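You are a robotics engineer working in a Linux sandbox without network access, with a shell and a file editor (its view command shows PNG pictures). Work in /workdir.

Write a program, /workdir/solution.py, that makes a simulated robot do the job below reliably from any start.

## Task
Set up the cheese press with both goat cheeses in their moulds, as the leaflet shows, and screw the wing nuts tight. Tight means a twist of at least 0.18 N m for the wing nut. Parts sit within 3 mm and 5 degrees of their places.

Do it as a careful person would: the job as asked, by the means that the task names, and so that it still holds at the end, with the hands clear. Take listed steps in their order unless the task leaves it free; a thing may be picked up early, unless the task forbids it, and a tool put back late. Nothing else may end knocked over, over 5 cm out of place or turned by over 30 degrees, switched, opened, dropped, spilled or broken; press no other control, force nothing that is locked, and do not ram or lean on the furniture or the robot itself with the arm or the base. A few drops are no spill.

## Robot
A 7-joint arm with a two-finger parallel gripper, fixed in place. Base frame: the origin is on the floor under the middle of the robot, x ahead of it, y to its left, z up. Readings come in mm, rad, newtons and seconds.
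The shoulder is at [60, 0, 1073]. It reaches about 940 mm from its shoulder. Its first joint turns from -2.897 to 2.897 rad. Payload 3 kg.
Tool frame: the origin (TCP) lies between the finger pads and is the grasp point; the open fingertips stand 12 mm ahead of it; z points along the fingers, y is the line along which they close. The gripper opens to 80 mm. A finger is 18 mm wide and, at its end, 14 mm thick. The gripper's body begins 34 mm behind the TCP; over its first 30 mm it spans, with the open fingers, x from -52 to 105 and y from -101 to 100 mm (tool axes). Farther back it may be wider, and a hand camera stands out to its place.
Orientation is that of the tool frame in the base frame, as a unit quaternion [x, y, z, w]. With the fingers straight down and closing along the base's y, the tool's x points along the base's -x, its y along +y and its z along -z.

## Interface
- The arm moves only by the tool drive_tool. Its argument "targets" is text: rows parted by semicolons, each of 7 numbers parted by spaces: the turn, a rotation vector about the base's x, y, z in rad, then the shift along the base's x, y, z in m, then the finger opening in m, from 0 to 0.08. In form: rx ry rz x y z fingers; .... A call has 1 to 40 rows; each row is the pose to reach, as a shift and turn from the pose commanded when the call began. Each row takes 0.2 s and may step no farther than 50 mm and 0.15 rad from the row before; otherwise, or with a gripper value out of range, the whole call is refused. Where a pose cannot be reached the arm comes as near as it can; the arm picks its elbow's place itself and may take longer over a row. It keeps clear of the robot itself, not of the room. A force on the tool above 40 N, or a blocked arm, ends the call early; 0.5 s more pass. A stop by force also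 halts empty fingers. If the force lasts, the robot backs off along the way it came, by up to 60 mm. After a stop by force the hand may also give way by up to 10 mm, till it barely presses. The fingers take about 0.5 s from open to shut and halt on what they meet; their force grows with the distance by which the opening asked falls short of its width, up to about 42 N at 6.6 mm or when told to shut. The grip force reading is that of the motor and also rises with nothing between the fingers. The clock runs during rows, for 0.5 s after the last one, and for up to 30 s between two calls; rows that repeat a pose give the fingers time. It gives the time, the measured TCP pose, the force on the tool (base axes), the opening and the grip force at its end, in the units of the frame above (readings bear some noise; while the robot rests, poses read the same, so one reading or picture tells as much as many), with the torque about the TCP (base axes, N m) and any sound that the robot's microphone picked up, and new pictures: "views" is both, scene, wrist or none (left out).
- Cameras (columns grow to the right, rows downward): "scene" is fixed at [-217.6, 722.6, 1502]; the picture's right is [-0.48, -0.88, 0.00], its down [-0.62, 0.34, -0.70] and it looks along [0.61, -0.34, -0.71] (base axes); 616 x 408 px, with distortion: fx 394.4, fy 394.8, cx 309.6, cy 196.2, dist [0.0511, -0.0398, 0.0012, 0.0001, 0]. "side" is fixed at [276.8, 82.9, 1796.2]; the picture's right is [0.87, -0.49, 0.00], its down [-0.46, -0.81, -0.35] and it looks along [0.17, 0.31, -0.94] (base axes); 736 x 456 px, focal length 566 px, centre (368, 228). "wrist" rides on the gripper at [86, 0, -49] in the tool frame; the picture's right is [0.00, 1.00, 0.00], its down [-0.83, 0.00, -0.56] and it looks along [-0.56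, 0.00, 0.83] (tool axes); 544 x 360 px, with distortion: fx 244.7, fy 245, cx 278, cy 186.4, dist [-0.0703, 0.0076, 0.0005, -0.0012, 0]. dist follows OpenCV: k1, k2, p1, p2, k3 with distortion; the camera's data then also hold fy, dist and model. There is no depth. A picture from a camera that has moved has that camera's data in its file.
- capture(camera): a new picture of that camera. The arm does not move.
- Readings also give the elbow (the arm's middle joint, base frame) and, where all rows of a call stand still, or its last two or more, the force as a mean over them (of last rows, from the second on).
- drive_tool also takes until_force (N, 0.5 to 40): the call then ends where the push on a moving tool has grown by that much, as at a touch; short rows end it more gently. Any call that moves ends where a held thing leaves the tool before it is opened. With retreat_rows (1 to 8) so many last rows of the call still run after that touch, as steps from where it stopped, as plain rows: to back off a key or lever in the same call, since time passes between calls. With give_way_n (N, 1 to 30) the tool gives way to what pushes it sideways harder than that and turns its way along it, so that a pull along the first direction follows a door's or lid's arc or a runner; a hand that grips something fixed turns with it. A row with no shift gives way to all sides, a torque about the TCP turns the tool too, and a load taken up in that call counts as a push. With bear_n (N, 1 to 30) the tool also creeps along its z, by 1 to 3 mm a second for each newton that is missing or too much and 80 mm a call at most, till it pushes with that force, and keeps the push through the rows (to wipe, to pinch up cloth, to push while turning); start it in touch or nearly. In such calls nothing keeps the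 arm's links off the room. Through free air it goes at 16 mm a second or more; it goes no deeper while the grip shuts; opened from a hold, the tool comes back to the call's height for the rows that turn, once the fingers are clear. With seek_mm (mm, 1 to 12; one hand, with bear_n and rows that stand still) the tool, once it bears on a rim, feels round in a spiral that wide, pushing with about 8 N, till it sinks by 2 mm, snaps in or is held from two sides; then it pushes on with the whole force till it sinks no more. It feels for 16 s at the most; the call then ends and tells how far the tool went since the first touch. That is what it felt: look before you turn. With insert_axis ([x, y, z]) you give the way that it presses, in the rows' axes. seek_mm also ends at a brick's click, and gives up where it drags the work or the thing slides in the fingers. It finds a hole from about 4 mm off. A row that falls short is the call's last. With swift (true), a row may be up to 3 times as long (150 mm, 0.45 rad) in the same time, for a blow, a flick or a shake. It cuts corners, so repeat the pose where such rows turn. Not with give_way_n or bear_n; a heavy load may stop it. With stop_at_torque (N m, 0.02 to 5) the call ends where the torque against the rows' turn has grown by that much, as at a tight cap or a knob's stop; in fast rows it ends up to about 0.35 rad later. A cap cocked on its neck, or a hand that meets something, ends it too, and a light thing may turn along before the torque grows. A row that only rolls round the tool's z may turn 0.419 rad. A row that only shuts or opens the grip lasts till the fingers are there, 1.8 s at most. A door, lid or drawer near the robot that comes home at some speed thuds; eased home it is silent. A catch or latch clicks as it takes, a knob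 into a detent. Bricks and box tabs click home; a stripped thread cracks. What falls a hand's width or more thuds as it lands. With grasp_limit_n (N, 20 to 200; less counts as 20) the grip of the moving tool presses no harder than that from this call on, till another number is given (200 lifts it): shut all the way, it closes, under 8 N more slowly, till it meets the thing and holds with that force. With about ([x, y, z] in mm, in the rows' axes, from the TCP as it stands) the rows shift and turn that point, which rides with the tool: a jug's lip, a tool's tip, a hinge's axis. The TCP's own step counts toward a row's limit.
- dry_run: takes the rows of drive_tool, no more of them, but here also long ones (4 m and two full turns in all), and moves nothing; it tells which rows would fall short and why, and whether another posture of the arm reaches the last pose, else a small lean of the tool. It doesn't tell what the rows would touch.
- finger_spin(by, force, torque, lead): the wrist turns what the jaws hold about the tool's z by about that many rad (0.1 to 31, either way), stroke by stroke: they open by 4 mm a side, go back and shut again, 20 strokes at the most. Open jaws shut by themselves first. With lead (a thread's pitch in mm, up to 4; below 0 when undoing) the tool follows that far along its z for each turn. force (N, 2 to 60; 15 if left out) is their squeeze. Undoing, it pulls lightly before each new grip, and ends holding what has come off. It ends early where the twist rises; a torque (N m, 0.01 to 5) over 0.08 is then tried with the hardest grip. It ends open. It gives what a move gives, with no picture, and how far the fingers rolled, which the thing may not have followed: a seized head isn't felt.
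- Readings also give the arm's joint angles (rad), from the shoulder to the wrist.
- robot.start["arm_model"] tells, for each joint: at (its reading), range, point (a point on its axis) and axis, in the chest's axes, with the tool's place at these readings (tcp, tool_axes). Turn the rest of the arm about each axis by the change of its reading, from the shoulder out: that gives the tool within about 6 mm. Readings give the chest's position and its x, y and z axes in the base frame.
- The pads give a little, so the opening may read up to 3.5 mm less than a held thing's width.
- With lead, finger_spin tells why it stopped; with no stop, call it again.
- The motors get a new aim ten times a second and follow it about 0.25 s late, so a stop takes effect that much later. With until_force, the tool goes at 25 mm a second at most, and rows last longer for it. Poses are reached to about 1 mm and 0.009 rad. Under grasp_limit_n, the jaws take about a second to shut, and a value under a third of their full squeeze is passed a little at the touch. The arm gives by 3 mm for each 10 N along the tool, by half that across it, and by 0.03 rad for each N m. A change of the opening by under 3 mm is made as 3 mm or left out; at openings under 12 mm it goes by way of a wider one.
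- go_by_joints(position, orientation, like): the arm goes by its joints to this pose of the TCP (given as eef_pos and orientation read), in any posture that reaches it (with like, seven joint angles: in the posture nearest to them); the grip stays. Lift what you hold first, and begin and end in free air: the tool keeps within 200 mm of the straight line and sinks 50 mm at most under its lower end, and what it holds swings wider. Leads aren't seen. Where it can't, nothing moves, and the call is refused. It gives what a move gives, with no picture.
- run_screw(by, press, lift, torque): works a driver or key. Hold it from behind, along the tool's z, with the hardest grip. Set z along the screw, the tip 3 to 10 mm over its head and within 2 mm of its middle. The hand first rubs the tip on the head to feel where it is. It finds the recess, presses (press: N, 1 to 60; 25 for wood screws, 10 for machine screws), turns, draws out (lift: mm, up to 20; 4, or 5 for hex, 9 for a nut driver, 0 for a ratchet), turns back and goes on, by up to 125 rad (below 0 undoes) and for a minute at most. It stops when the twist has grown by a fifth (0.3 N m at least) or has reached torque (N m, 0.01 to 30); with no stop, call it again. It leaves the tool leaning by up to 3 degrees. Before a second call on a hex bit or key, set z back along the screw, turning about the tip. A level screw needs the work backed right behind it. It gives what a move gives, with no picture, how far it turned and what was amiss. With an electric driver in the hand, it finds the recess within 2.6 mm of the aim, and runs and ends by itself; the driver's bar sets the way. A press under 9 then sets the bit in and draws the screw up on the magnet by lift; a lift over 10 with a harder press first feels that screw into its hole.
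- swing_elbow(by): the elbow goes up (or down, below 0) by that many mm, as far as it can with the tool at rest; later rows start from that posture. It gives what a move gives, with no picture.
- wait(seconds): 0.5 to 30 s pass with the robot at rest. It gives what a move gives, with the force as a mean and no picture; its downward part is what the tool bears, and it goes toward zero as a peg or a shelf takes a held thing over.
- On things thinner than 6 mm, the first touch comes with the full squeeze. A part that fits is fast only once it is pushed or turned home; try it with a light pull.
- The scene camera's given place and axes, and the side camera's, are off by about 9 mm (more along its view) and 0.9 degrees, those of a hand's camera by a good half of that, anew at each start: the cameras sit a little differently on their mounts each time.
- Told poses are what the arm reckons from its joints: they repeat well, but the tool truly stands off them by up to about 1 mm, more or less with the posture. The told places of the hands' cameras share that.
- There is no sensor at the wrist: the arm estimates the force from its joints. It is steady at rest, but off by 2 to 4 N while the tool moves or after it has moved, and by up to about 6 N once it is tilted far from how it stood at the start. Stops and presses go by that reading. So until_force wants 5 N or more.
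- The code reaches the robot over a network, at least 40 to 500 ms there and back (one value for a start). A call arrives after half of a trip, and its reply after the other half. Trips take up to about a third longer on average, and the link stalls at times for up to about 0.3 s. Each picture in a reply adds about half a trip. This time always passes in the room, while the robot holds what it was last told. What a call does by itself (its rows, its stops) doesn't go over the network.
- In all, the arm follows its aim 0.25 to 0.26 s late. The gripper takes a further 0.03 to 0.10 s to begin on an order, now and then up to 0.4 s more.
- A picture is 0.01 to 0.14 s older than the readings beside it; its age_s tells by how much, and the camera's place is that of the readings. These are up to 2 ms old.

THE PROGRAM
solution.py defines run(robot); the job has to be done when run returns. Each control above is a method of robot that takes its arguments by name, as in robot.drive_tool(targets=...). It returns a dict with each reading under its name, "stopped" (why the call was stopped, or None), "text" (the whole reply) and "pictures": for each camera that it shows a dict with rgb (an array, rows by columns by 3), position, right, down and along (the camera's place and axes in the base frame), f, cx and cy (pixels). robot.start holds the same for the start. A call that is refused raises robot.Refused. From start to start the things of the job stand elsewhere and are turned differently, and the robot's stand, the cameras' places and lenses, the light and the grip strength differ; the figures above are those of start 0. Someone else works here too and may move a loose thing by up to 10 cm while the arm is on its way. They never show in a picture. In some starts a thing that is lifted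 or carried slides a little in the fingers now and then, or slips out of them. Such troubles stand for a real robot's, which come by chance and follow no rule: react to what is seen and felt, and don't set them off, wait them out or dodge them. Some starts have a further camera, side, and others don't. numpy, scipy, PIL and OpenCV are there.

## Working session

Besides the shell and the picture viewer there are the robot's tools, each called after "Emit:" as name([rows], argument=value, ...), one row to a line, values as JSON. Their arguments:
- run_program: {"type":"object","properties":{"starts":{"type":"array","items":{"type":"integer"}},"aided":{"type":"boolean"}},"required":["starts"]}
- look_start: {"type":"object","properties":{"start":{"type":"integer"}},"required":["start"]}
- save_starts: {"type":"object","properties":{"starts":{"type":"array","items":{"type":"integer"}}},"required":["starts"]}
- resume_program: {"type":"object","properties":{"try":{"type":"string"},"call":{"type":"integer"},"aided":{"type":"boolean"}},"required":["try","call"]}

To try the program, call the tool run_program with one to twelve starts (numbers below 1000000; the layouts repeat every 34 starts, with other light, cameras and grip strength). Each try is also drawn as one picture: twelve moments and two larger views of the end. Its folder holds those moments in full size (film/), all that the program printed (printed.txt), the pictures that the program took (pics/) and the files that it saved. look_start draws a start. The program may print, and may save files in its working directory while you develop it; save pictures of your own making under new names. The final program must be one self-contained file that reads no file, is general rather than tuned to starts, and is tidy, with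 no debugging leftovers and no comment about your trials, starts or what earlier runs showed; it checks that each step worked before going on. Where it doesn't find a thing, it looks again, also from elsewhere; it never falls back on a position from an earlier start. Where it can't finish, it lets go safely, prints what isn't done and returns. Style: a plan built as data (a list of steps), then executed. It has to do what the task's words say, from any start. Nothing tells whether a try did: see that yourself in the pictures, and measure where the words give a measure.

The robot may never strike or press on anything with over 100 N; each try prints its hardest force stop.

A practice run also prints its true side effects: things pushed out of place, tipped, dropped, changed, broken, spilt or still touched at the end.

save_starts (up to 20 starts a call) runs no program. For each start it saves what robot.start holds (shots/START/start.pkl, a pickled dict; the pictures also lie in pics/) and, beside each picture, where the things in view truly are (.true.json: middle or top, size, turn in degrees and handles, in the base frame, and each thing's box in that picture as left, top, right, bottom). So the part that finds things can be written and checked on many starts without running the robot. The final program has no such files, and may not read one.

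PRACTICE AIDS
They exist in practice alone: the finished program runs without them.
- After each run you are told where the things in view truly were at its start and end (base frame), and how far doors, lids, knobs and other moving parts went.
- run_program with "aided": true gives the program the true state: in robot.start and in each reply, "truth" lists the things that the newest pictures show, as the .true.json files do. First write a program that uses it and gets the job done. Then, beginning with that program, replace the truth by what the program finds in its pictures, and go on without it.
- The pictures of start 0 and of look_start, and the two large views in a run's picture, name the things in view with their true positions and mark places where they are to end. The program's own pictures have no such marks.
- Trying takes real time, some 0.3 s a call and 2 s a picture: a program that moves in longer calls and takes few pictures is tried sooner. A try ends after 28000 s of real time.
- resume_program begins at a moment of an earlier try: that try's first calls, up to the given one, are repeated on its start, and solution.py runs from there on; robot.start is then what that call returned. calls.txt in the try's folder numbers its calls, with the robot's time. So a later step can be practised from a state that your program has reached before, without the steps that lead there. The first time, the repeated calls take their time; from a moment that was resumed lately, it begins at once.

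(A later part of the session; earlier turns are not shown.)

Emit:
run_program(starts=[33,22,23,24,25,26,27,28,30,31,32,11], aided=true)

```text
start 33: the program ran to its end; ended at 460 s after 153 calls; force stops 0; side effects: none; picture: runs/026_start33/film.png
truly, at the start (base frame, mm): cheese press base middle [552.0, 373.0, 802.0], turned -53.0 degrees; whey pan middle [301.0, 522.0, 757.0], turned 108.0 degrees; cheese mould middle [320.0, 712.0, 775.0], turned -47.0 degrees; fresh goat cheese middle [669.0, 188.0, 765.0], turned -45.0 degrees; wooden follower middle [705.0, 248.0, 768.0], turned -47.0 degrees; cheese mould middle [390.0, 599.0, 775.0], turned -36.0 degrees; fresh goat cheese middle [733.0, 125.0, 765.0], turned -45.0 degrees; wooden follower middle [880.0, 181.0, 765.0], turned 7.0 degrees; pressure bar middle [424.0, 743.0, 758.0], turned 147.0 degrees; wing nut middle [749.0, 353.0, 749.0], turned 56.0 degrees; wing nut middle [773.0, 309.0, 757.0], turned 85.0 degrees; mould board middle [371.0, 613.0, 748.0], turned -46.0 degrees
truly, at the end (base frame, mm): cheese press base middle [552.0, 373.0, 802.0], turned -53.0 degrees; whey pan middle [553.0, 373.0, 764.0], turned 127.0 degrees; cheese mould middle [579.0, 341.0, 786.0], turned -147.0 degrees; fresh goat cheese middle [581.0, 342.0, 780.0], turned -120.0 degrees; wooden follower middle [528.0, 407.0, 817.0], turned 129.0 degrees; cheese mould middle [528.0, 407.0, 786.0], turned -61.0 degrees; fresh goat cheese middle [528.0, 406.0, 780.0], turned -15.0 degrees; wooden follower middle [579.0, 341.0, 817.0], turned -99.0 degrees; pressure bar middle [343.0, 586.0, 763.0], turned -21.0 degrees; wing nut middle [749.0, 353.0, 749.0], turned 56.0 degrees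; wing nut middle [772.0, 306.0, 757.0], turned 85.0 degrees; mould board middle [371.0, 613.0, 748.0], turned -46.0 degrees; cheese press leaflet middle [753.0, 570.0, 873.0], turned -45.0 degrees
Trying to put a cheese into the left mould: the cheese is not where it was.
Looking for the cheese again.
Trying to lay the bar over the rods: the bar has slipped in the fingers.
Looking for the bar again.
Trying to lay the bar over the rods: the bar lies where the fingers can't take it.
Trying to lay the bar over the rods: the bar lies where the fingers can't take it.
Trying to lay the bar over the rods: the bar lies where the fingers can't take it.
Trying to lay the bar over the rods: the bar lies where the fingers can't take it.
Not done: lay the bar over the rods; set a wing nut on the left rod; set a wing nut on the right rod; run the left nut down to the bar; run the right nut down to the bar; tighten the right nut; tighten the left nut; check the finished press

start 22: the program ran to its end; ended at 798 s after 304 calls; force stops 0; side effects: none; picture: runs/026_start22/film.png
truly, at the start (base frame, mm): cheese press base middle [550.0, 6.0, 802.0], turned -94.0 degrees; whey pan middle [503.0, 266.0, 757.0], turned 96.0 degrees; cheese mould middle [612.0, 445.0, 774.0], turned -5.0 degrees; fresh goat cheese middle [579.0, -297.0, 765.0], turned -1.0 degrees; wooden follower middle [589.0, -190.0, 768.0], turned -90.0 degrees; cheese mould middle [612.0, 197.0, 775.0], turned -28.0 degrees; fresh goat cheese middle [506.0, -280.0, 765.0], turned -90.0 degrees; wooden follower middle [657.0, -341.0, 765.0], turned -137.0 degrees; pressure bar middle [686.0, 305.0, 763.0], turned -90.0 degrees; wing nut middle [692.0, -191.0, 757.0], turned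 105.0 degrees; wing nut middle [707.0, -270.0, 749.0], turned 8.0 degrees; curd board middle [581.0, -235.0, 744.0], turned -90.0 degrees; cheese press leaflet middle [857.0, 37.0, 873.0], turned -90.0 degrees; mould board middle [591.0, 305.0, 748.0], turned -90.0 degrees
truly, at the end (base frame, mm): cheese press base middle [549.0, 7.0, 802.0], turned -94.0 degrees; whey pan middle [550.0, 6.0, 764.0], turned 86.0 degrees; cheese mould middle [546.0, -36.0, 786.0], turned 24.0 degrees; fresh goat cheese middle [552.0, 49.0, 780.0], turned -96.0 degrees; wooden follower middle [552.0, 49.0, 817.0], turned -130.0 degrees; cheese mould middle [552.0, 49.0, 786.0], turned 166.0 degrees; fresh goat cheese middle [546.0, -36.0, 780.0], turned -76.0 degrees; wooden follower middle [547.0, -36.0, 817.0], turned -113.0 degrees; pressure bar middle [550.0, 6.0, 844.0], turned -94.0 degrees; wing nut middle [542.0, -95.0, 863.0], turned -53.0 degrees; wing nut middle [556.0, 108.0, 863.0], turned -89.0 degrees; cheese press leaflet middle [857.0, 37.0, 873.0], turned -90.0 degrees; curd board middle [581.0, -235.0, 744.0], turned -90.0 degrees; mould board middle [591.0, 305.0, 748.0], turned -90.0 degrees
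Trying to put a cheese into the left mould: the hand was stopped on its way (stopped in row 3: the held thing left the tool; the commanded pose is now the measured one).
Looking for the cheese again.
Trying to set a wing nut on the left rod: the nut did not come up with the hand.
Looking for the nut again.
The nut took a twist of 0.42 N m.
The nut took a twist of 0.46 N m.
The press is set up and both nuts are tight.

start 23: the program ran to its end; ended at 562 s after 189 calls; force stops 0; side effects: none; picture: runs/026_start23/film.png
truly, at the start (base frame, mm): cheese press base middle [533.0, 119.0, 802.0], turned -94.0 degrees; whey pan middle [486.0, 508.0, 757.0], turned 71.0 degrees; cheese mould middle [509.0, 336.0, 775.0], turned 43.0 degrees; fresh goat cheese middle [663.0, -174.0, 765.0], turned -2.0 degrees; wooden follower middle [670.0, -243.0, 765.0], turned -80.0 degrees; cheese mould middle [617.0, 339.0, 775.0], turned 165.0 degrees; fresh goat cheese middle [506.0, -180.0, 765.0], turned -90.0 degrees; wooden follower middle [599.0, -206.0, 768.0], turned 171.0 degrees; pressure bar middle [686.0, 405.0, 763.0], turned -90.0 degrees; wing nut middle [698.0, -28.0, 749.0], turned -34.0 degrees; wing nut middle [574.0, -44.0, 757.0], turned 1.0 degrees; mould board middle [591.0, 405.0, 748.0], turned -90.0 degrees
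truly, at the end (base frame, mm): cheese press base middle [533.0, 119.0, 802.0], turned -93.0 degrees; whey pan middle [534.0, 119.0, 764.0], turned 87.0 degrees; cheese mould middle [536.0, 161.0, 786.0], turned -157.0 degrees; fresh goat cheese middle [531.0, 75.0, 780.0], turned -45.0 degrees; wooden follower middle [532.0, 75.0, 817.0], turned 117.0 degrees; cheese mould middle [532.0, 76.0, 786.0], turned -162.0 degrees; fresh goat cheese middle [536.0, 163.0, 780.0], turned -125.0 degrees; wooden follower middle [537.0, 160.0, 817.0], turned -166.0 degrees; pressure bar middle [533.0, 120.0, 844.0], turned -93.0 degrees; wing nut middle [539.0, 221.0, 871.0], turned -3.0 degrees; wing nut middle [546.0, -8.0, 752.0], turned 19.0 degrees; curd board middle [581.0, -135.0, 744.0], turned -90.0 degrees; cheese press leaflet middle [858.0, 164.0, 873.0], turned -91.0 degrees
Looking for the mould again.
Trying to set a wing nut on the left rod: the hand was stopped on its way (stopped in row 4: the held thing left the tool; the commanded pose is now the measured one).
Looking for the nut again.
The nut stuck 2 mm above its place.
Trying to set a wing nut on the right rod: the nut lies where the fingers can't take it.
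Trying to set a wing nut on the right rod: the nut lies where the fingers can't take it.
Trying to set a wing nut on the right rod: the nut lies where the fingers can't take it.
Trying to set a wing nut on the right rod: the nut lies where the fingers can't take it.
Trying to set a wing nut on the right rod: the nut lies where the fingers can't take it.
Not done: set a wing nut on the right rod; run the left nut down to the bar; run the right nut down to the bar; tighten the right nut; tighten the left nut; check the finished press

start 24: the program did not end by itself; ended at 362 s after 131 calls; force stops 0; side effects: none; picture: runs/026_start24/film.png
truly, at the start (base frame, mm): cheese press base middle [532.0, -84.0, 802.0], turned -86.0 degrees; whey pan middle [460.0, 140.0, 756.0], turned -97.0 degrees; cheese mould middle [533.0, 289.0, 775.0], turned 36.0 degrees; fresh goat cheese middle [689.0, -252.0, 765.0], turned -86.0 degrees; wooden follower middle [596.0, -263.0, 768.0], turned 84.0 degrees; cheese mould middle [565.0, 125.0, 775.0], turned -140.0 degrees; fresh goat cheese middle [517.0, -394.0, 765.0], turned -87.0 degrees; wooden follower middle [605.0, -432.0, 768.0], turned 150.0 degrees; pressure bar middle [686.0, 205.0, 763.0], turned -90.0 degrees; wing nut middle [609.0, -342.0, 757.0], turned 1.0 degrees; wing nut middle [526.0, -461.0, 752.0], turned -165.0 degrees; mould board middle [591.0, 205.0, 748.0], turned -90.0 degrees
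truly, at the end (base frame, mm): cheese press base middle [532.0, -84.0, 802.0], turned -86.0 degrees; whey pan middle [533.0, -84.0, 764.0], turned 94.0 degrees; cheese mould middle [535.0, -125.0, 786.0], turned 157.0 degrees; fresh goat cheese middle [531.0, -44.0, 780.0], turned -120.0 degrees; wooden follower middle [530.0, -42.0, 817.0], turned 36.0 degrees; cheese mould middle [531.0, -42.0, 786.0], turned 65.0 degrees; fresh goat cheese middle [534.0, -125.0, 780.0], turned -28.0 degrees; wooden follower middle [535.0, -126.0, 817.0], turned -152.0 degrees; pressure bar middle [533.0, -84.0, 844.0], turned -86.0 degrees; wing nut middle [612.0, -342.0, 757.0], turned 1.0 degrees; wing nut middle [526.0, -461.0, 752.0], turned -165.0 degrees; curd board middle [589.0, -345.0, 744.0], turned -87.0 degrees; cheese press leaflet middle [847.0, -90.0, 873.0], turned -88.0 degrees
Trying to put a cheese into the left mould: the hand was stopped on its way (stopped in row 6: the held thing left the tool; the commanded pose is now the measured one).
Looking for the cheese again.

start 25: the program ran to its end; ended at 751 s after 294 calls; force stops 0; side effects: none; picture: runs/026_start25/film.png
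truly, at the start (base frame, mm): cheese press base middle [582.0, 16.0, 802.0], turned -93.0 degrees; whey pan middle [561.0, 305.0, 757.0], turned -90.0 degrees; cheese mould middle [671.0, 403.0, 775.0], turned 8.0 degrees; fresh goat cheese middle [556.0, -190.0, 765.0], turned -90.0 degrees; wooden follower middle [638.0, -204.0, 768.0], turned -19.0 degrees; cheese mould middle [659.0, 250.0, 775.0], turned -90.0 degrees; fresh goat cheese middle [556.0, -280.0, 765.0], turned -90.0 degrees; wooden follower middle [639.0, -280.0, 768.0], turned -90.0 degrees; pressure bar middle [734.0, 236.0, 763.0], turned 92.0 degrees; wing nut middle [720.0, -126.0, 749.0], turned -129.0 degrees; wing nut middle [701.0, -233.0, 757.0], turned -89.0 degrees; curd board middle [631.0, -235.0, 744.0], turned -90.0 degrees; mould board middle [641.0, 305.0, 748.0], turned -90.0 degrees; cheese press leaflet middle [902.0, 33.0, 873.0], turned -86.0 degrees
truly, at the end (base frame, mm): cheese press base middle [581.0, 16.0, 802.0], turned -93.0 degrees; whey pan middle [581.0, 15.0, 764.0], turned -92.0 degrees; cheese mould middle [580.0, -27.0, 786.0], turned 47.0 degrees; fresh goat cheese middle [582.0, 59.0, 780.0], turned 73.0 degrees; wooden follower middle [584.0, 58.0, 817.0], turned -3.0 degrees; cheese mould middle [583.0, 57.0, 786.0], turned -139.0 degrees; fresh goat cheese middle [581.0, -28.0, 780.0], turned 56.0 degrees; wooden follower middle [581.0, -28.0, 817.0], turned 37.0 degrees; pressure bar middle [581.0, 16.0, 844.0], turned 88.0 degrees; wing nut middle [577.0, -86.0, 863.0], turned -172.0 degrees; wing nut middle [585.0, 117.0, 863.0], turned -68.0 degrees; cheese press leaflet middle [902.0, 33.0, 873.0], turned -86.0 degrees; mould board middle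 [641.0, 305.0, 748.0], turned -90.0 degrees; curd board middle [631.0, -235.0, 744.0], turned -90.0 degrees
Trying to set a wing nut on the left rod: the nut can't be put down as it now sits in the fingers.
Looking for the nut again.
The nut took a twist of 0.42 N m.
The nut took a twist of 0.58 N m.
The press is set up and both nuts are tight.

start 26: the program ran to its end; ended at 817 s after 299 calls; force stops 0; side effects: none; picture: runs/026_start26/film.png
truly, at the start (base frame, mm): cheese press base middle [481.0, 444.0, 802.0], turned -38.0 degrees; whey pan middle [173.0, 626.0, 757.0], turned -108.0 degrees; cheese mould middle [458.0, 636.0, 775.0], turned -45.0 degrees; fresh goat cheese middle [598.0, 259.0, 765.0], turned -45.0 degrees; wooden follower middle [789.0, 357.0, 765.0], turned 150.0 degrees; cheese mould middle [272.0, 726.0, 775.0], turned -124.0 degrees; fresh goat cheese middle [662.0, 195.0, 765.0], turned -45.0 degrees; wooden follower middle [721.0, 254.0, 768.0], turned -45.0 degrees; pressure bar middle [349.0, 758.0, 763.0], turned 137.0 degrees; wing nut middle [667.0, 395.0, 757.0], turned -167.0 degrees; wing nut middle [807.0, 252.0, 749.0], turned -54.0 degrees; curd board middle [683.0, 280.0, 744.0], turned -45.0 degrees
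truly, at the end (base frame, mm): cheese press base middle [481.0, 444.0, 802.0], turned -38.0 degrees; whey pan middle [482.0, 445.0, 764.0], turned -38.0 degrees; cheese mould middle [449.0, 470.0, 786.0], turned 117.0 degrees; fresh goat cheese middle [447.0, 469.0, 780.0], turned -27.0 degrees; wooden follower middle [516.0, 418.0, 817.0], turned 22.0 degrees; cheese mould middle [515.0, 419.0, 786.0], turned 130.0 degrees; fresh goat cheese middle [516.0, 419.0, 780.0], turned 86.0 degrees; wooden follower middle [450.0, 471.0, 817.0], turned -25.0 degrees; pressure bar middle [482.0, 445.0, 844.0], turned 142.0 degrees; wing nut middle [401.0, 508.0, 863.0], turned -67.0 degrees; wing nut middle [561.0, 381.0, 863.0], turned -53.0 degrees; cheese press leaflet middle [687.0, 656.0, 873.0], turned -43.0 degrees; mould board middle [308.0, 669.0, 748.0], turned -45.0 degrees; curd board middle [683.0, 280.0, 744.0], turned -45.0 degrees
The nut took a twist of 0.43 N m.
The nut took a twist of 0.58 N m.
The press is set up and both nuts are tight.

start 27: the program ran to its end; ended at 838 s after 307 calls; force stops 0; side effects: none; picture: runs/026_start27/film.png
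truly, at the start (base frame, mm): cheese press base middle [588.0, -135.0, 802.0], turned -87.0 degrees; whey pan middle [571.0, 200.0, 757.0], turned 92.0 degrees; cheese mould middle [659.0, 210.0, 775.0], turned -90.0 degrees; fresh goat cheese middle [556.0, -340.0, 765.0], turned -90.0 degrees; wooden follower middle [716.0, -298.0, 768.0], turned -48.0 degrees; cheese mould middle [499.0, 63.0, 772.0], turned -153.0 degrees; fresh goat cheese middle [556.0, -430.0, 765.0], turned -90.0 degrees; wooden follower middle [647.0, -497.0, 765.0], turned 98.0 degrees; pressure bar middle [736.0, 155.0, 763.0], turned -90.0 degrees; wing nut middle [765.0, -371.0, 749.0], turned 19.0 degrees; wing nut middle [738.0, -456.0, 757.0], turned -163.0 degrees; mould board middle [641.0, 155.0, 748.0], turned -90.0 degrees
truly, at the end (base frame, mm): cheese press base middle [588.0, -136.0, 802.0], turned -87.0 degrees; whey pan middle [589.0, -136.0, 764.0], turned 93.0 degrees; cheese mould middle [591.0, -178.0, 786.0], turned 36.0 degrees; fresh goat cheese middle [586.0, -92.0, 780.0], turned -69.0 degrees; wooden follower middle [585.0, -93.0, 817.0], turned -42.0 degrees; cheese mould middle [586.0, -93.0, 786.0], turned 146.0 degrees; fresh goat cheese middle [589.0, -179.0, 780.0], turned 137.0 degrees; wooden follower middle [592.0, -179.0, 817.0], turned -72.0 degrees; pressure bar middle [589.0, -136.0, 844.0], turned 93.0 degrees; wing nut middle [582.0, -34.0, 863.0], turned -75.0 degrees; wing nut middle [594.0, -237.0, 863.0], turned -118.0 degrees; cheese press leaflet middle [890.0, -37.0, 873.0], turned -88.0 degrees; curd board middle [631.0, -385.0, 744.0], turned -90.0 degrees; mould board middle [641.0, 155.0, 748.0], turned -90.0 degrees
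The nut took a twist of 0.69 N m.
The nut took a twist of 0.42 N m.
The press is set up and both nuts are tight.

start 28: the program ran to its end; ended at 728 s after 247 calls; force stops 0; side effects: none; picture: runs/026_start28/film.png
truly, at the start (base frame, mm): cheese press base middle [601.0, -171.0, 802.0], turned -92.0 degrees; whey pan middle [532.0, 109.0, 757.0], turned 76.0 degrees; cheese mould middle [679.0, 246.0, 773.0], turned 4.0 degrees; fresh goat cheese middle [627.0, -451.0, 765.0], turned 51.0 degrees; wooden follower middle [626.0, -357.0, 768.0], turned 160.0 degrees; cheese mould middle [659.0, 50.0, 775.0], turned -90.0 degrees; fresh goat cheese middle [556.0, -480.0, 765.0], turned -90.0 degrees; wooden follower middle [753.0, -354.0, 767.0], turned -105.0 degrees; pressure bar middle [736.0, 105.0, 763.0], turned -90.0 degrees; wing nut middle [741.0, -416.0, 757.0], turned -159.0 degrees; wing nut middle [754.0, -540.0, 749.0], turned -124.0 degrees; mould board middle [641.0, 105.0, 748.0], turned -90.0 degrees
truly, at the end (base frame, mm): cheese press base middle [598.0, -162.0, 802.0], turned -91.0 degrees; whey pan middle [598.0, -163.0, 764.0], turned 90.0 degrees; cheese mould middle [598.0, -203.0, 786.0], turned -15.0 degrees; fresh goat cheese middle [597.0, -202.0, 780.0], turned 8.0 degrees; wooden follower middle [599.0, -118.0, 817.0], turned -18.0 degrees; cheese mould middle [599.0, -120.0, 786.0], turned -140.0 degrees; fresh goat cheese middle [598.0, -121.0, 780.0], turned -154.0 degrees; wooden follower middle [599.0, -203.0, 817.0], turned -134.0 degrees; pressure bar middle [598.0, -161.0, 844.0], turned -91.0 degrees; wing nut middle [599.0, -60.0, 871.0], turned -64.0 degrees; wing nut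 middle [683.0, -32.0, 749.0], turned 27.0 degrees; mould board middle [641.0, 105.0, 748.0], turned -90.0 degrees; cheese press leaflet middle [904.0, -170.0, 873.0], turned -93.0 degrees; curd board middle [631.0, -435.0, 744.0], turned -90.0 degrees
Trying to set a wing nut on the left rod: the nut did not come up with the hand.
The nut stuck 14 mm above its place.
The nut stuck 14 mm above its place.
The nut stuck 14 mm above its place.
The nut stuck 14 mm above its place.
The nut stuck 15 mm above its place.
The nut stuck 14 mm above its place.
Trying to set a wing nut on the left rod: the nut does not go down into its place.
Looking for the nut again.
Trying to set a wing nut on the left rod: the nut did not come up with the hand.
The nut stuck 14 mm above its place.
Trying to set a wing nut on the left rod: the nut left the fingers short of its place.
Trying to set a wing nut on the left rod: the hand was stopped on its way (stopped in row 3: the held thing left the tool; the commanded pose is now the measured one).
Not done: set a wing nut on the left rod; set a wing nut on the right rod; run the left nut down to the bar; run the right nut down to the bar; tighten the right nut; tighten the left nut; check the finished press

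start 30: the program ran to its end; ended at 914 s after 366 calls; force stops 0; side effects: none; picture: runs/026_start30/film.png
truly, at the start (base frame, mm): cheese press base middle [607.0, -86.0, 802.0], turned -81.0 degrees; whey pan middle [512.0, 161.0, 756.0], turned 86.0 degrees; cheese mould middle [612.0, 225.0, 775.0], turned 123.0 degrees; fresh goat cheese middle [556.0, -290.0, 765.0], turned -90.0 degrees; wooden follower middle [727.0, -222.0, 764.0], turned -110.0 degrees; cheese mould middle [622.0, 351.0, 773.0], turned -104.0 degrees; fresh goat cheese middle [566.0, -445.0, 762.0], turned 6.0 degrees; wooden follower middle [628.0, -408.0, 768.0], turned -180.0 degrees; pressure bar middle [736.0, 205.0, 763.0], turned -90.0 degrees; wing nut middle [764.0, -406.0, 748.0], turned 54.0 degrees; wing nut middle [651.0, -344.0, 757.0], turned 0.0 degrees
truly, at the end (base frame, mm): cheese press base middle [605.0, -86.0, 802.0], turned -82.0 degrees; whey pan middle [605.0, -87.0, 764.0], turned 98.0 degrees; cheese mould middle [600.0, -45.0, 786.0], turned 103.0 degrees; fresh goat cheese middle [612.0, -127.0, 780.0], turned -113.0 degrees; wooden follower middle [614.0, -128.0, 817.0], turned 168.0 degrees; cheese mould middle [613.0, -129.0, 786.0], turned -120.0 degrees; fresh goat cheese middle [600.0, -43.0, 780.0], turned 22.0 degrees; wooden follower middle [599.0, -45.0, 817.0], turned -128.0 degrees; pressure bar middle [606.0, -86.0, 844.0], turned -82.0 degrees; wing nut middle [620.0, -187.0, 863.0], turned 173.0 degrees; wing nut middle [590.0, 15.0, 863.0], turned -30.0 degrees; curd board middle [638.0, -336.0, 744.0], turned -90.0 degrees; cheese press leaflet middle [891.0, -89.0, 873.0], turned -91.0 degrees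; mould board middle [641.0, 205.0, 748.0], turned -90.0 degrees
Looking for the mould again.
Trying to put a cheese into the left mould: the hand was stopped on its way (stopped in row 6: the held thing left the tool; the commanded pose is now the measured one).
Looking for the cheese again.
Trying to set a wing nut on the right rod: the nut left the fingers short of its place.
Trying to tighten the right nut: the fingers closed to 33 mm on the nut, not to 19 mm.
The nut took a twist of 0.46 N m.
The nut took a twist of 0.49 N m.
Trying to check the finished press: the nut is not in its place.
Trying to check the finished press: the nut is not in its place.
Trying to check the finished press: the nut is not in its place.
The press is set up and both nuts are tight.

start 31: the program ran to its end; ended at 1004 s after 401 calls; force stops 0; side effects: none; picture: runs/026_start31/film.png
truly, at the start (base frame, mm): cheese press base middle [553.0, -128.0, 802.0], turned -88.0 degrees; whey pan middle [511.0, 262.0, 757.0], turned 78.0 degrees; cheese mould middle [609.0, 210.0, 775.0], turned -90.0 degrees; fresh goat cheese middle [506.0, -340.0, 765.0], turned -90.0 degrees; wooden follower middle [589.0, -340.0, 768.0], turned -90.0 degrees; cheese mould middle [474.0, 103.0, 775.0], turned 73.0 degrees; fresh goat cheese middle [506.0, -430.0, 765.0], turned -90.0 degrees; wooden follower middle [585.0, -444.0, 768.0], turned -131.0 degrees; pressure bar middle [690.0, 184.0, 763.0], turned 86.0 degrees; wing nut middle [650.0, -315.0, 757.0], turned 166.0 degrees; wing nut middle [675.0, -368.0, 757.0], turned 57.0 degrees; mould board middle [591.0, 155.0, 748.0], turned -90.0 degrees; cheese press leaflet middle [855.0, -89.0, 873.0], turned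 -94.0 degrees
truly, at the end (base frame, mm): cheese press base middle [553.0, -128.0, 802.0], turned -87.0 degrees; whey pan middle [553.0, -127.0, 764.0], turned -88.0 degrees; cheese mould middle [556.0, -170.0, 786.0], turned 39.0 degrees; fresh goat cheese middle [554.0, -86.0, 780.0], turned -93.0 degrees; wooden follower middle [552.0, -85.0, 817.0], turned -133.0 degrees; cheese mould middle [551.0, -86.0, 786.0], turned 99.0 degrees; fresh goat cheese middle [556.0, -171.0, 780.0], turned -50.0 degrees; wooden follower middle [556.0, -171.0, 817.0], turned 6.0 degrees; pressure bar middle [554.0, -129.0, 844.0], turned 93.0 degrees; wing nut middle [548.0, -26.0, 863.0], turned -127.0 degrees; wing nut middle [557.0, -230.0, 863.0], turned 54.0 degrees; cheese press leaflet middle [855.0, -89.0, 873.0], turned -94.0 degrees; mould board middle [591.0, 155.0, 748.0], turned -90.0 degrees; curd board middle [580.0, -385.0, 744.0], turned -90.0 degrees
Trying to stand the right mould in the pan: the hand was stopped on its way (stopped in row 4: the held thing left the tool; the commanded pose is now the measured one).
Looking for the mould again.
Trying to stand the right mould in the pan: the hand was stopped on its way (stopped in row 6: the held thing left the tool; the commanded pose is now the measured one).
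Looking for the mould again.
Pushing the mould to where it can be taken.
Trying to put a cheese into the right mould: the cheese is not where it was.
Looking for the cheese again.
Trying to put a cheese into the right mould: the hand was stopped on its way (stopped in row 4: the held thing left the tool; the commanded pose is now the measured one).
Looking for the cheese again.
The follower stuck 9 mm above its place.
The follower stuck 9 mm above its place.
The follower stuck 8 mm above its place.
The follower stuck 4 mm above its place.
Trying to lay the bar over the rods: the hand was stopped on its way (stopped in row 19: the held thing left the tool; the commanded pose is now the measured one).
Looking for the bar again.
The nut stuck 3 mm above its place.
The nut stuck 4 mm above its place.
The nut stuck 4 mm above its place.
Trying to set a wing nut on the right rod: the hand was stopped on its way (stopped in row 7: the held thing left the tool; the commanded pose is now the measured one).
Looking for the nut again.
The nut took a twist of 0.45 N m.
The nut took a twist of 0.51 N m.
The press is set up and both nuts are tight.

start 32: the program ran to its end; ended at 742 s after 289 calls; force stops 0; side effects: none; picture: runs/026_start32/film.png
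truly, at the start (base frame, mm): cheese press base middle [594.0, -123.0, 802.0], turned -90.0 degrees; whey pan middle [511.0, 199.0, 756.0], turned 96.0 degrees; cheese mould middle [659.0, 263.0, 775.0], turned 24.0 degrees; fresh goat cheese middle [556.0, -340.0, 765.0], turned -90.0 degrees; wooden follower middle [632.0, -305.0, 768.0], turned 53.0 degrees; cheese mould middle [655.0, 74.0, 775.0], turned -23.0 degrees; fresh goat cheese middle [556.0, -430.0, 765.0], turned -90.0 degrees; wooden follower middle [639.0, -430.0, 768.0], turned -90.0 degrees; pressure bar middle [772.0, 208.0, 754.0], turned 70.0 degrees; wing nut middle [737.0, -304.0, 757.0], turned -132.0 degrees; wing nut middle [707.0, -403.0, 757.0], turned 26.0 degrees; mould board middle [641.0, 155.0, 748.0], turned -90.0 degrees
truly, at the end (base frame, mm): cheese press base middle [594.0, -123.0, 802.0], turned -90.0 degrees; whey pan middle [595.0, -123.0, 764.0], turned 90.0 degrees; cheese mould middle [595.0, -166.0, 786.0], turned -23.0 degrees; fresh goat cheese middle [593.0, -81.0, 780.0], turned -72.0 degrees; wooden follower middle [595.0, -81.0, 817.0], turned 70.0 degrees; cheese mould middle [594.0, -81.0, 786.0], turned -22.0 degrees; fresh goat cheese middle [595.0, -168.0, 780.0], turned 56.0 degrees; wooden follower middle [595.0, -166.0, 817.0], turned 104.0 degrees; pressure bar middle [595.0, -123.0, 844.0], turned 90.0 degrees; wing nut middle [594.0, -225.0, 862.0], turned -165.0 degrees; wing nut middle [594.0, -21.0, 863.0], turned 75.0 degrees; cheese press leaflet middle [893.0, -147.0, 873.0], turned -90.0 degrees; mould board middle [641.0, 155.0, 748.0], turned -90.0 degrees; curd board middle [631.0, -385.0, 744.0], turned -90.0 degrees
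Trying to set the pan on the base: the pan is not where it was.
Looking for the pan again.
The nut took a twist of 0.57 N m.
The nut took a twist of 0.43 N m.
The press is set up and both nuts are tight.

start 11: the program ran to its end; ended at 986 s after 350 calls; force stops 0; side effects: none; picture: runs/026_start11/film.png
truly, at the start (base frame, mm): cheese press base middle [581.0, 71.0, 802.0], turned -86.0 degrees; whey pan middle [521.0, 341.0, 757.0], turned -161.0 degrees; cheese mould middle [659.0, 410.0, 775.0], turned -90.0 degrees; fresh goat cheese middle [556.0, -140.0, 765.0], turned -90.0 degrees; wooden follower middle [639.0, -140.0, 768.0], turned -90.0 degrees; cheese mould middle [659.0, 300.0, 775.0], turned -90.0 degrees; fresh goat cheese middle [556.0, -230.0, 765.0], turned -90.0 degrees; wooden follower middle [670.0, -288.0, 766.0], turned -146.0 degrees; pressure bar middle [780.0, 424.0, 751.0], turned 92.0 degrees; wing nut middle [742.0, -102.0, 757.0], turned 57.0 degrees; wing nut middle [742.0, -247.0, 757.0], turned -179.0 degrees; curd board middle [631.0, -185.0, 744.0], turned -90.0 degrees; mould board middle [641.0, 355.0, 748.0], turned -90.0 degrees; cheese press leaflet middle [896.0, 45.0, 873.0], turned -92.0 degrees
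truly, at the end (base frame, mm): cheese press base middle [581.0, 70.0, 802.0], turned -86.0 degrees; whey pan middle [581.0, 71.0, 764.0], turned -86.0 degrees; cheese mould middle [584.0, 30.0, 786.0], turned 159.0 degrees; fresh goat cheese middle [577.0, 113.0, 780.0], turned -160.0 degrees; wooden follower middle [578.0, 112.0, 817.0], turned 97.0 degrees; cheese mould middle [578.0, 113.0, 786.0], turned 73.0 degrees; fresh goat cheese middle [584.0, 29.0, 780.0], turned 132.0 degrees; wooden follower middle [585.0, 30.0, 817.0], turned 76.0 degrees; pressure bar middle [581.0, 70.0, 844.0], turned 94.0 degrees; wing nut middle [588.0, -31.0, 862.0], turned -5.0 degrees; wing nut middle [573.0, 172.0, 864.0], turned -144.0 degrees; mould board middle [642.0, 356.0, 748.0], turned -90.0 degrees; cheese press leaflet middle [896.0, 45.0, 873.0], turned -92.0 degrees; curd board middle [633.0, -185.0, 744.0], turned -90.0 degrees
Trying to lay the bar over the rods: the hand was stopped on its way (stopped in row 7: the held thing left the tool; the commanded pose is now the measured one).
Looking for the bar again.
Trying to set a wing nut on the left rod: the nut can't be put down as it now sits in the fingers.
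While setting it aside: the hand was stopped on its way (stopped in row 16: the held thing left the tool; the commanded pose is now the measured one).
Looking for the nut again.
Trying to set a wing nut on the right rod: the hand was stopped on its way (stopped in row 11: the held thing left the tool; the commanded pose is now the measured one).
Looking for the nut again.
The nut took a twist of 0.42 N m.
The nut took a twist of 0.45 N m.
The press is set up and both nuts are tight.
```

```bash
cd /workdir; tail -12 runs/026_start24/log.txt | cut -c1-200; tail -5 runs/026_start24/printed.txt; tail -3 runs/026_start24/calls.txt | cut -c1-200; ls runs/026_start24; free -g; nproc
```

```text
 522 REFIT base None d[0.0 0.0 0.0] r[0.0 0.0 0.0] err[0.6 0.4 -0.0] tilt 0.0/0
 523 #126 drive 1  t350 [533.4 -99.2 861.0] F[0.0 -0.9 -1.8] M-0.13 w29.4 g36.2 q3 0.09 q7 -1.81 
 529 #127 drive 11 {'until_force': 8.0} t352 [534.0 -99.0 852.9] F[-0.5 0.3 2.1] M-0.05 w29.4 g36.3 q3 0.09 q7 -1.81 stopped in row 9: the force on the tool changed by as much as was asked; the comman
 529 LETGO gap -0.0 lean 0
 531 #128 drive 2  t353 [533.9 -99.0 852.9] F[-0.4 0.2 1.2] M-0.06 w40.3 g0.0 q3 0.09 q7 -1.81 
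 533 #129 drive 5 {'views': 'wrist'} t355 [533.9 -99.0 897.8] F[0.7 -1.0 0.4] M-0.09 w40.3 g0.1 q3 0.09 q7 -1.83 
 533 REFIT bar q0.94 d[0.5 -0.3 -0.2] r[0.0 0.0 -0.0] err[0.1 0.1 -0.2] tilt 0.1/0
 533 SEATED bar 0 True q0.93 [0.4 0.5 -0.2] tilt 0.1
 533 STEP set a wing nut on the left rod call 129
 537 #130 drive 12 {'views': 'wrist'} t358 [591.2 -327.1 822.9] F[-0.4 -0.5 -0.7] M-0.02 w80.0 g0.0 q3 -0.03 q7 -1.48 
 540 #131 drive 13 {'views': 'wrist'} t362 [607.9 -337.4 827.9] F[-1.7 -0.6 1.2] M0.05 w80.0 g0.0 q3 0.18 q7 -2.34 
 541 INSPECT nut True q0.82 [612.6 -341.0 756.8] d[3.0 0.9 0.2] r[0.1 16.5 -0.4] tilt 90 roll -17 err[0.6 1.0 -0.2] tilt 89.7/90
Trying to put a cheese into the left mould: the hand was stopped on its way (stopped in row 6: the held thing left the tool; the commanded pose is now the measured one).
Looking for the cheese again.
129 355.0 s drive_tool
130 358.3 s drive_tool
131 361.7 s drive_tool
calls.txt
film
film.png
log.txt
pics
printed.txt
solution.py
state_105.pkl
state_11.pkl
state_116.pkl
state_129.pkl
state_22.pkl
state_37.pkl
state_50.pkl
state_61.pkl
state_79.pkl
state_92.pkl
               total        used        free      shared  buff/cache   available
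Mem:               3           0           3           0           0           3
Swap:              0           0           0
2
```

```bash
cd /workdir && grep -v '#' runs/026_start28/log.txt | sed -n '/wing nut on the left/,$p' | cut -c1-170 | head -90
```

```text
 525 STEP set a wing nut on the left rod call 120
 539 INSPECT nut True q0.82 [738.6 -416.8 757.0] d[-3.3 -0.2 -1.6] r[7.4 -16.8 -0.1] tilt 89 roll -17 err[0.6 0.2 -0.0] tilt 89.1/90
 541 CHOOSE nut rest w13 o33 c2.8 makeshift lean 5
 548 REFIT nut q0.77 d[-0.0 -0.1 0.3] r[-0.1 -0.4 -0.4] err[0.6 0.2 0.2] tilt 89.3/90
 565 EXAM q0.82 d[-0.3 0.0 -0.3] r[-0.0 0.7 0.1]
 573 LETGO gap 0.2 lean 7
 585 INSPECT nut True q0.80 [622.2 -412.1 757.2] d[-0.3 -0.2 -0.0] r[-0.6 0.2 -0.0] tilt 91 roll -18 err[1.2 -0.1 0.2] tilt 90.6/90
 586 CHOOSE nut final w45 o65 c4.7  lean 0
 594 REFIT nut q0.85 d[-0.3 -0.1 0.2] r[0.2 0.2 -0.2] err[0.9 -0.1 0.5] tilt 90.4/90
 620 EXAM q0.80 d[0.5 0.2 0.0] r[-0.1 1.3 -0.2]
 620 REFIT base None d[0.0 0.0 0.0] r[0.0 0.0 0.0] err[0.9 0.2 0.0] tilt 0.0/0
 632 LETGO gap 0.6 lean 89
 639 REFIT nut q0.47 d[-1.9 -1.0 1.0] r[-1.3 -0.7 1.2] err[0.8 1.4 2.0] tilt 1.5/0
 650 INSPECT nut True q0.81 [603.7 -71.2 870.6] d[-0.2 -1.2 -1.4] r[0.9 1.6 106.5] tilt 1 roll 0 err[0.7 -0.2 0.6] tilt 0.6/0
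 650 SEATED nut -1 False q0.81 [2.4 -2.0 -0.3] tilt 0.6
 652 CHOOSE nut final w19 o39 c1.7  lean 5
 660 REFIT nut q0.82 d[0.1 0.1 0.0] r[0.5 -0.1 0.0] err[0.8 -0.1 0.7] tilt 1.0/0
 669 SETBACK the nut did not come up with the hand
 669 STEP free the hand call 155
 671 STEP set a wing nut on the left rod call 157
 678 INSPECT nut True q0.80 [603.1 -70.6 870.2] d[-2.9 -1.6 -0.7] r[1.3 -0.8 167.8] tilt 1 roll 0 err[1.1 0.4 0.2] tilt 1.1/0
 678 SEATED nut -1 False q0.80 [1.8 -2.6 -0.7] tilt 1.1
 693 INSPECT nut True q0.76 [754.6 -540.3 750.5] d[-1.6 0.5 -0.6] r[10.4 5.3 0.6] tilt 91 roll -0 err[0.6 -0.3 1.5] tilt 90.9/90
 695 CHOOSE nut final w46 o66 c2.6  lean 35
 703 REFIT nut q0.82 d[0.1 0.2 -0.1] r[-0.1 0.3 0.2] err[0.6 -0.1 1.5] tilt 90.7/90
 726 EXAM q0.76 d[-0.9 -0.3 0.7] r[0.1 -0.9 0.4]
 726 REFIT base None d[0.0 0.0 0.0] r[0.0 0.0 0.0] err[1.9 2.2 0.0] tilt 0.0/0
 733 EXAM q0.76 d[-0.4 0.0 0.1] r[0.2 0.5 0.4]
 733 REFIT base None d[0.0 0.0 0.0] r[0.0 0.0 0.0] err[1.9 2.2 0.0] tilt 0.0/0
 740 EXAM q0.76 d[-0.2 0.0 0.1] r[0.1 0.4 0.2]
 740 REFIT base None d[0.0 0.0 0.0] r[0.0 0.0 0.0] err[1.9 2.2 0.0] tilt 0.0/0
 747 EXAM q0.76 d[-0.4 0.3 -0.4] r[-0.7 0.4 1.0]
 747 REFIT base None d[0.0 0.0 0.0] r[0.0 0.0 0.0] err[1.9 2.2 0.0] tilt 0.0/0
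 755 EXAM q0.76 d[-0.2 0.2 -0.3] r[-0.5 0.5 0.6]
 755 REFIT base None d[0.0 0.0 0.0] r[0.0 0.0 0.0] err[1.9 2.2 0.0] tilt 0.0/0
 763 EXAM q0.76 d[-0.3 0.3 -0.4] r[-0.9 0.4 0.5]
 763 REFIT base None d[0.0 0.0 0.0] r[0.0 0.0 0.0] err[1.9 2.2 0.0] tilt 0.0/0
 771 SETBACK the nut does not go down into its place
 771 STEP free the hand call 194
 799 STEP set a wing nut on the left rod call 202
 813 REFOUND nut q0.00 [669.6 64.3 757.8] tilt 91 roll -18
 821 INSPECT nut True q0.75 [669.6 64.4 757.7] d[-0.1 0.1 0.1] r[-1.3 0.1 -0.4] tilt 92 roll -18 err[0.6 0.4 0.7] tilt 91.5/90
 821 SEATED nut -1 False q0.80 [1.8 -2.6 -0.7] tilt 1.1
 829 INSPECT nut True q0.76 [603.2 -70.5 870.4] d[0.3 -0.1 0.2] r[-0.8 -1.5 0.6] tilt 1 roll 0 err[1.2 0.5 0.4] tilt 0.6/0
 829 SEATED nut -1 False q0.76 [1.8 -2.6 -0.5] tilt 0.6
 831 CHOOSE nut final w19 o39 c1.7  lean 5
 838 REFIT nut q0.80 d[-0.1 0.2 -0.0] r[0.6 0.1 0.1] err[1.1 0.5 0.4] tilt 0.7/0
 846 SETBACK the nut did not come up with the hand
 846 STEP free the hand call 215
 848 STEP set a wing nut on the left rod call 217
 856 INSPECT nut True q0.77 [603.0 -70.3 870.4] d[-2.8 -1.2 -0.5] r[-0.4 -1.4 168.9] tilt 1 roll 1 err[1.0 -0.3 0.4] tilt 1.0/0
 856 SEATED nut -1 False q0.77 [1.6 -2.8 -0.5] tilt 1.0
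 865 INSPECT nut True q0.77 [669.5 64.4 757.9] d[0.0 -0.0 -0.0] r[0.6 1.0 0.2] tilt 90 roll -17 err[0.5 0.4 0.9] tilt 90.5/90
 867 CHOOSE nut final w45 o65 c3.9  lean 0
 874 REFIT nut q0.81 d[-0.0 -0.0 -0.1] r[0.1 -0.8 -0.3] err[0.5 0.4 0.7] tilt 90.8/90
 898 EXAM q0.77 d[0.6 0.7 -0.0] r[-0.0 1.1 -0.2]
 898 REFIT base None d[0.0 0.0 0.0] r[0.0 0.0 0.0] err[1.9 1.2 0.0] tilt 0.0/0
 908 EXAM q0.77 d[0.7 0.3 0.5] r[-1.8 1.2 -1.1]
 908 REFIT base None d[0.0 0.0 0.0] r[0.0 0.0 0.0] err[1.9 1.2 0.0] tilt 0.0/0
 913 SETBACK the nut left the fingers short of its place
 913 STEP free the hand call 233
 917 STEP set a wing nut on the left rod call 235
 929 INSPECT nut True q0.76 [602.9 -70.1 870.6] d[-3.0 -1.1 -0.4] r[0.7 -0.3 162.7] tilt 1 roll 0 err[0.9 -0.1 0.6] tilt 0.5/0
 929 SEATED nut -1 False q0.77 [1.6 -2.8 -0.5] tilt 1.0
 929 SEATED nut -1 False q0.76 [1.3 -2.9 -0.4] tilt 0.5
 939 INSPECT nut True q0.77 [603.0 -70.3 870.4] d[-0.1 -0.3 -0.1] r[-0.6 0.5 -0.0] tilt 1 roll -1 err[1.0 -0.3 0.4] tilt 1.0/0
 939 SEATED nut -1 False q0.77 [1.5 -2.8 -0.5] tilt 1.0
 941 CHOOSE nut rest w42 o62 c6.3 makeshift lean 45
 949 REFIT nut q0.67 d[0.0 -0.0 0.0] r[0.0 -0.2 -0.3] err[1.0 -0.3 0.4] tilt 0.8/0
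 968 SETBACK the hand was stopped on its way (stopped in row 3: the held thing left the tool; the commanded pose is now the measured one)
 968 STEP free the hand call 244
 971 STEP lift the hand clear call 246
 972 END [('base', [598.0, -162.0, 802.0], 0), (' pan', [598.0, -163.0, 764.0], 0), ('ould', [598.0, -203.0, 786.0], 0), ('eese', [597.0, -202.0, 780.0], 0), ('ower', [59
```

```bash
cd /workdir && awk '$1>=505 && $1<=670' runs/026_start28/log.txt | cut -c1-175; python3 - <<'EOF'
import pickle
T=pickle.load(open('/workdir/runs/026_start28/tape.pkl','rb'))
last=None
for i,(n,k,r) in enumerate(T):
    for x in r.get('truth') or []:
        if x['name']=='cheese press base':
            s=(x['centre'],x.get('turn'))
            if s!=last: print(i,s); last=s
EOF
```

```text
 505 #115 drive 5  t351 [736.1 89.8 791.3] F[0.1 0.0 -0.9] M0.09 w29.5 g24.7 q3 0.28 q7 -1.25 
 513 #116 drive 18 {'views': 'wrist'} t356 [601.0 -186.1 860.5] F[-2.8 0.9 1.2] M0.00 w29.5 g24.9 q3 0.24 q7 -1.74 
 513 EXAM q0.88 d[-0.4 0.1 -0.1] r[0.1 0.6 -0.0]
 513 REFIT base q0.78 d[-0.3 0.1 -0.0] r[0.0 0.0 -0.0] err[0.9 0.2 0.0] tilt 0.0/0
 515 #117 drive 1  t358 [600.6 -186.8 860.3] F[-2.1 2.1 0.8] M0.00 w29.5 g25.3 q3 0.25 q7 -1.76 
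 520 #118 drive 11 {'until_force': 8.0} t360 [601.6 -187.3 852.6] F[-1.7 1.4 2.6] M0.07 w29.5 g25.4 q3 0.24 q7 -1.76 stopped in row 10: the force on the tool changed by as muc
 520 LETGO gap 0.6 lean 0
 522 #119 drive 2  t362 [600.6 -186.8 851.3] F[-1.6 1.0 0.4] M-0.06 w40.5 g0.1 q3 0.24 q7 -1.76 
 525 #120 drive 5 {'views': 'wrist'} t364 [600.8 -186.6 897.0] F[-1.8 -0.1 1.6] M0.01 w40.5 g0.2 q3 0.26 q7 -1.78 
 525 REFIT bar q0.89 d[0.3 0.1 -0.2] r[-0.1 0.0 -0.0] err[0.2 0.3 -0.1] tilt 0.1/0
 525 SEATED bar 0 True q0.88 [-0.1 0.3 -0.2] tilt 0.1
 525 STEP set a wing nut on the left rod call 120
 529 #121 drive 12 {'views': 'wrist'} t368 [721.6 -399.5 824.6] F[-1.6 1.1 0.2] M0.15 w80.0 g0.0 q3 0.14 q7 -1.95 
 533 #122 drive 13 {'views': 'wrist'} t371 [737.0 -414.8 829.1] F[-1.2 1.8 2.1] M0.29 w80.0 g0.0 q3 0.35 q7 -3.03 
 535 #123 swing  {'by': 200} t373 [737.0 -414.9 829.2] F[-1.2 1.8 2.0] M0.25 w80.0 g0.1 q3 0.35 q7 -3.03 
 536 #124 swing  {'by': 200} t374 [737.0 -414.9 829.2] F[-1.2 1.9 2.1] M0.28 w80.0 g0.0 q3 0.35 q7 -3.03 
 537 #125 swing  {'by': 200} t375 [737.0 -414.9 829.1] F[-1.2 1.8 2.0] M0.29 w80.0 g0.0 q3 0.35 q7 -3.03 
 539 INSPECT nut True q0.82 [738.6 -416.8 757.0] d[-3.3 -0.2 -1.6] r[7.4 -16.8 -0.1] tilt 89 roll -17 err[0.6 0.2 -0.0] tilt 89.1/90
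 541 CHOOSE nut rest w13 o33 c2.8 makeshift lean 5
 548 #127 drive 22 {'views': 'wrist'} t384 [732.9 -425.1 793.1] F[-2.9 -0.3 1.2] M0.10 w33.2 g0.1 q3 0.07 q7 -0.97 
 548 REFIT nut q0.77 d[-0.0 -0.1 0.3] r[-0.1 -0.4 -0.4] err[0.6 0.2 0.2] tilt 89.3/90
 554 #128 drive 4 {'until_force': 8} t386 [732.3 -425.2 772.4] F[-1.3 1.3 1.8] M0.13 w33.2 g0.0 q3 0.07 q7 -0.97 
 556 #129 drive 2 {'grasp_limit_n': 200} t388 [732.3 -425.3 772.7] F[-1.4 1.1 1.8] M0.13 w12.4 g25.0 q3 0.07 q7 -0.97 
 559 #130 drive 5  t390 [732.4 -425.1 792.8] F[-1.1 -0.3 -1.9] M0.03 w12.4 g24.9 q3 0.07 q7 -0.97 
 565 #131 drive 11 {'views': 'wrist'} t393 [612.9 -416.5 780.7] F[-1.5 -1.5 1.2] M0.06 w12.4 g25.1 q3 -0.02 q7 -0.62 
 565 EXAM q0.82 d[-0.3 0.0 -0.3] r[-0.0 0.7 0.1]
 567 #132 drive 1  t394 [612.9 -416.3 780.7] F[-1.3 -1.1 0.8] M-0.07 w12.4 g25.5 q3 -0.03 q7 -0.62 
 573 #133 drive 11 {'until_force': 8.0} t397 [612.4 -416.4 772.6] F[0.2 -1.3 1.4] M0.13 w12.4 g25.4 q3 -0.02 q7 -0.63 stopped in row 11: the force on the tool changed by as mu
 573 LETGO gap 0.2 lean 7
 575 #134 drive 2  t399 [612.4 -416.4 772.6] F[0.5 -1.4 1.1] M0.11 w23.4 g0.0 q3 -0.02 q7 -0.63 
 577 #135 drive 5 {'views': 'wrist'} t401 [612.2 -416.2 817.3] F[0.1 -1.7 0.5] M0.19 w23.4 g0.1 q3 -0.02 q7 -0.63 
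 580 #136 drive 4 {'views': 'wrist'} t403 [626.4 -412.1 828.4] F[-0.8 0.3 1.9] M0.07 w80.0 g0.1 q3 -0.02 q7 -0.71 
 584 #137 drive 13 {'views': 'wrist'} t407 [644.4 -421.9 824.2] F[-2.3 0.8 2.7] M-0.21 w80.0 g0.1 q3 0.14 q7 -1.70 
 585 INSPECT nut True q0.80 [622.2 -412.1 757.2] d[-0.3 -0.2 -0.0] r[-0.6 0.2 -0.0] tilt 91 roll -18 err[1.2 -0.1 0.2] tilt 90.6/90
 586 CHOOSE nut final w45 o65 c4.7  lean 0
 594 #138 drive 26 {'views': 'wrist'} t416 [621.5 -408.8 792.7] F[-3.7 -0.7 2.2] M-0.03 w65.0 g0.1 q3 -0.31 q7 0.85 
 594 REFIT nut q0.85 d[-0.3 -0.1 0.2] r[0.2 0.2 -0.2] err[0.9 -0.1 0.5] tilt 90.4/90
 596 #139 drive 5 {'until_force': 8} t418 [622.1 -407.9 764.2] F[-1.6 0.2 1.9] M0.07 w65.0 g0.1 q3 -0.30 q7 0.85 
 600 #140 drive 17 {'until_force': 6} t422 [622.2 -408.0 760.8] F[-2.9 0.0 3.0] M0.09 w64.9 g0.0 q3 -0.29 q7 0.85 stopped in row 12: the force on the tool changed by as much a
 602 #141 drive 2  t423 [622.1 -408.8 761.0] F[-2.0 -0.2 2.3] M0.25 w65.0 g0.1 q3 -0.30 q7 0.85 
 604 #142 drive 2 {'grasp_limit_n': 200} t425 [622.1 -408.8 760.9] F[-1.9 -0.3 2.4] M0.27 w43.4 g24.6 q3 -0.30 q7 0.85 
 607 #143 drive 5  t427 [621.6 -408.6 781.1] F[-1.4 -1.2 -0.4] M0.05 w43.4 g25.3 q3 -0.31 q7 0.86 
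 620 #144 drive 39 {'views': 'wrist'} t436 [606.5 -65.6 887.3] F[-1.9 2.1 2.7] M0.63 w43.4 g24.7 q3 -0.29 q7 -0.61 
 620 EXAM q0.80 d[0.5 0.2 0.0] r[-0.1 1.3 -0.2]
 620 REFIT base None d[0.0 0.0 0.0] r[0.0 0.0 0.0] err[0.9 0.2 0.0] tilt 0.0/0
 621 #145 drive 1  t438 [606.7 -66.2 887.1] F[-1.8 0.5 1.5] M0.29 w43.4 g25.1 q3 -0.29 q7 -0.61 
 625 #146 drive 7 {'until_force': 8.0} t440 [606.6 -66.6 877.3] F[-2.0 -0.2 1.7] M0.48 w43.2 g24.7 q3 -0.28 q7 -0.60 stopped in row 7: the force on the tool changed by as much
 632 #147 drive 7 {'until_force': 12.0} t443 [608.1 -54.4 874.7] F[0.8 17.1 3.5] M0.39 w16.1 g14.5 q3 -0.28 q7 -0.59 stopped in row 7: the held thing left the tool; the comman
 632 LETGO gap 0.6 lean 89
 636 #148 drive 2  t446 [608.5 -50.9 874.7] F[-1.4 -1.2 1.8] M0.31 w54.4 g0.1 q3 -0.27 q7 -0.59 
 639 #149 drive 5 {'views': 'wrist'} t448 [605.4 -63.1 919.1] F[-0.5 0.3 2.8] M0.30 w54.4 g0.0 q3 -0.30 q7 -0.64 
 639 REFIT nut q0.47 d[-1.9 -1.0 1.0] r[-1.3 -0.7 1.2] err[0.8 1.4 2.0] tilt 1.5/0
 643 #150 drive 17 {'views': 'wrist'} t452 [604.6 -65.4 943.8] F[-1.1 1.0 2.3] M0.09 w80.0 g0.0 q3 -0.13 q7 -1.42 
 648 #151 drive 17 {'views': 'wrist'} t457 [598.9 -68.7 942.8] F[-0.5 -1.2 0.6] M0.03 w80.0 g0.1 q3 0.02 q7 -3.14 
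 650 INSPECT nut True q0.81 [603.7 -71.2 870.6] d[-0.2 -1.2 -1.4] r[0.9 1.6 106.5] tilt 1 roll 0 err[0.7 -0.2 0.6] tilt 0.6/0
 650 SEATED nut -1 False q0.81 [2.4 -2.0 -0.3] tilt 0.6
 652 CHOOSE nut final w19 o39 c1.7  lean 5
 660 #152 drive 18 {'views': 'wrist'} t466 [603.0 -71.7 909.9] F[-2.1 -0.4 1.8] M0.21 w39.3 g0.1 q3 -0.12 q7 -1.36 
 660 REFIT nut q0.82 d[0.1 0.1 0.0] r[0.5 -0.1 0.0] err[0.8 -0.1 0.7] tilt 1.0/0
 663 #153 drive 6 {'until_force': 8} t469 [603.8 -71.0 871.6] F[1.1 -0.5 3.0] M0.09 w39.3 g0.1 q3 -0.15 q7 -1.39 
 665 #154 drive 2 {'grasp_limit_n': 200} t470 [603.4 -71.0 871.7] F[-0.3 0.0 3.3] M0.16 w18.3 g25.2 q3 -0.15 q7 -1.39 
 669 #155 drive 5  t472 [603.6 -71.1 892.1] F[1.0 -0.8 1.6] M-0.03 w0.0 g18.3 q3 -0.15 q7 -1.39 stopped in row 5: the held thing left the tool; the commanded pose is now the m
 669 SETBACK the nut did not come up with the hand
 669 STEP free the hand call 155
 670 #156 drive 2  t474 [603.7 -71.1 892.1] F[0.6 -1.1 1.4] M-0.04 w30.0 g0.0 q3 -0.15 q7 -1.39 
0 ([601.0, -171.0, 802.0], None)
147 ([601.0, -172.0, 802.0], None)
148 ([600.0, -173.0, 802.0], None)
215 ([600.0, -172.0, 802.0], None)
242 ([599.0, -172.0, 802.0], None)
243 ([598.0, -170.0, 807.0], None)
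244 ([598.0, -162.0, 802.0], None)
```

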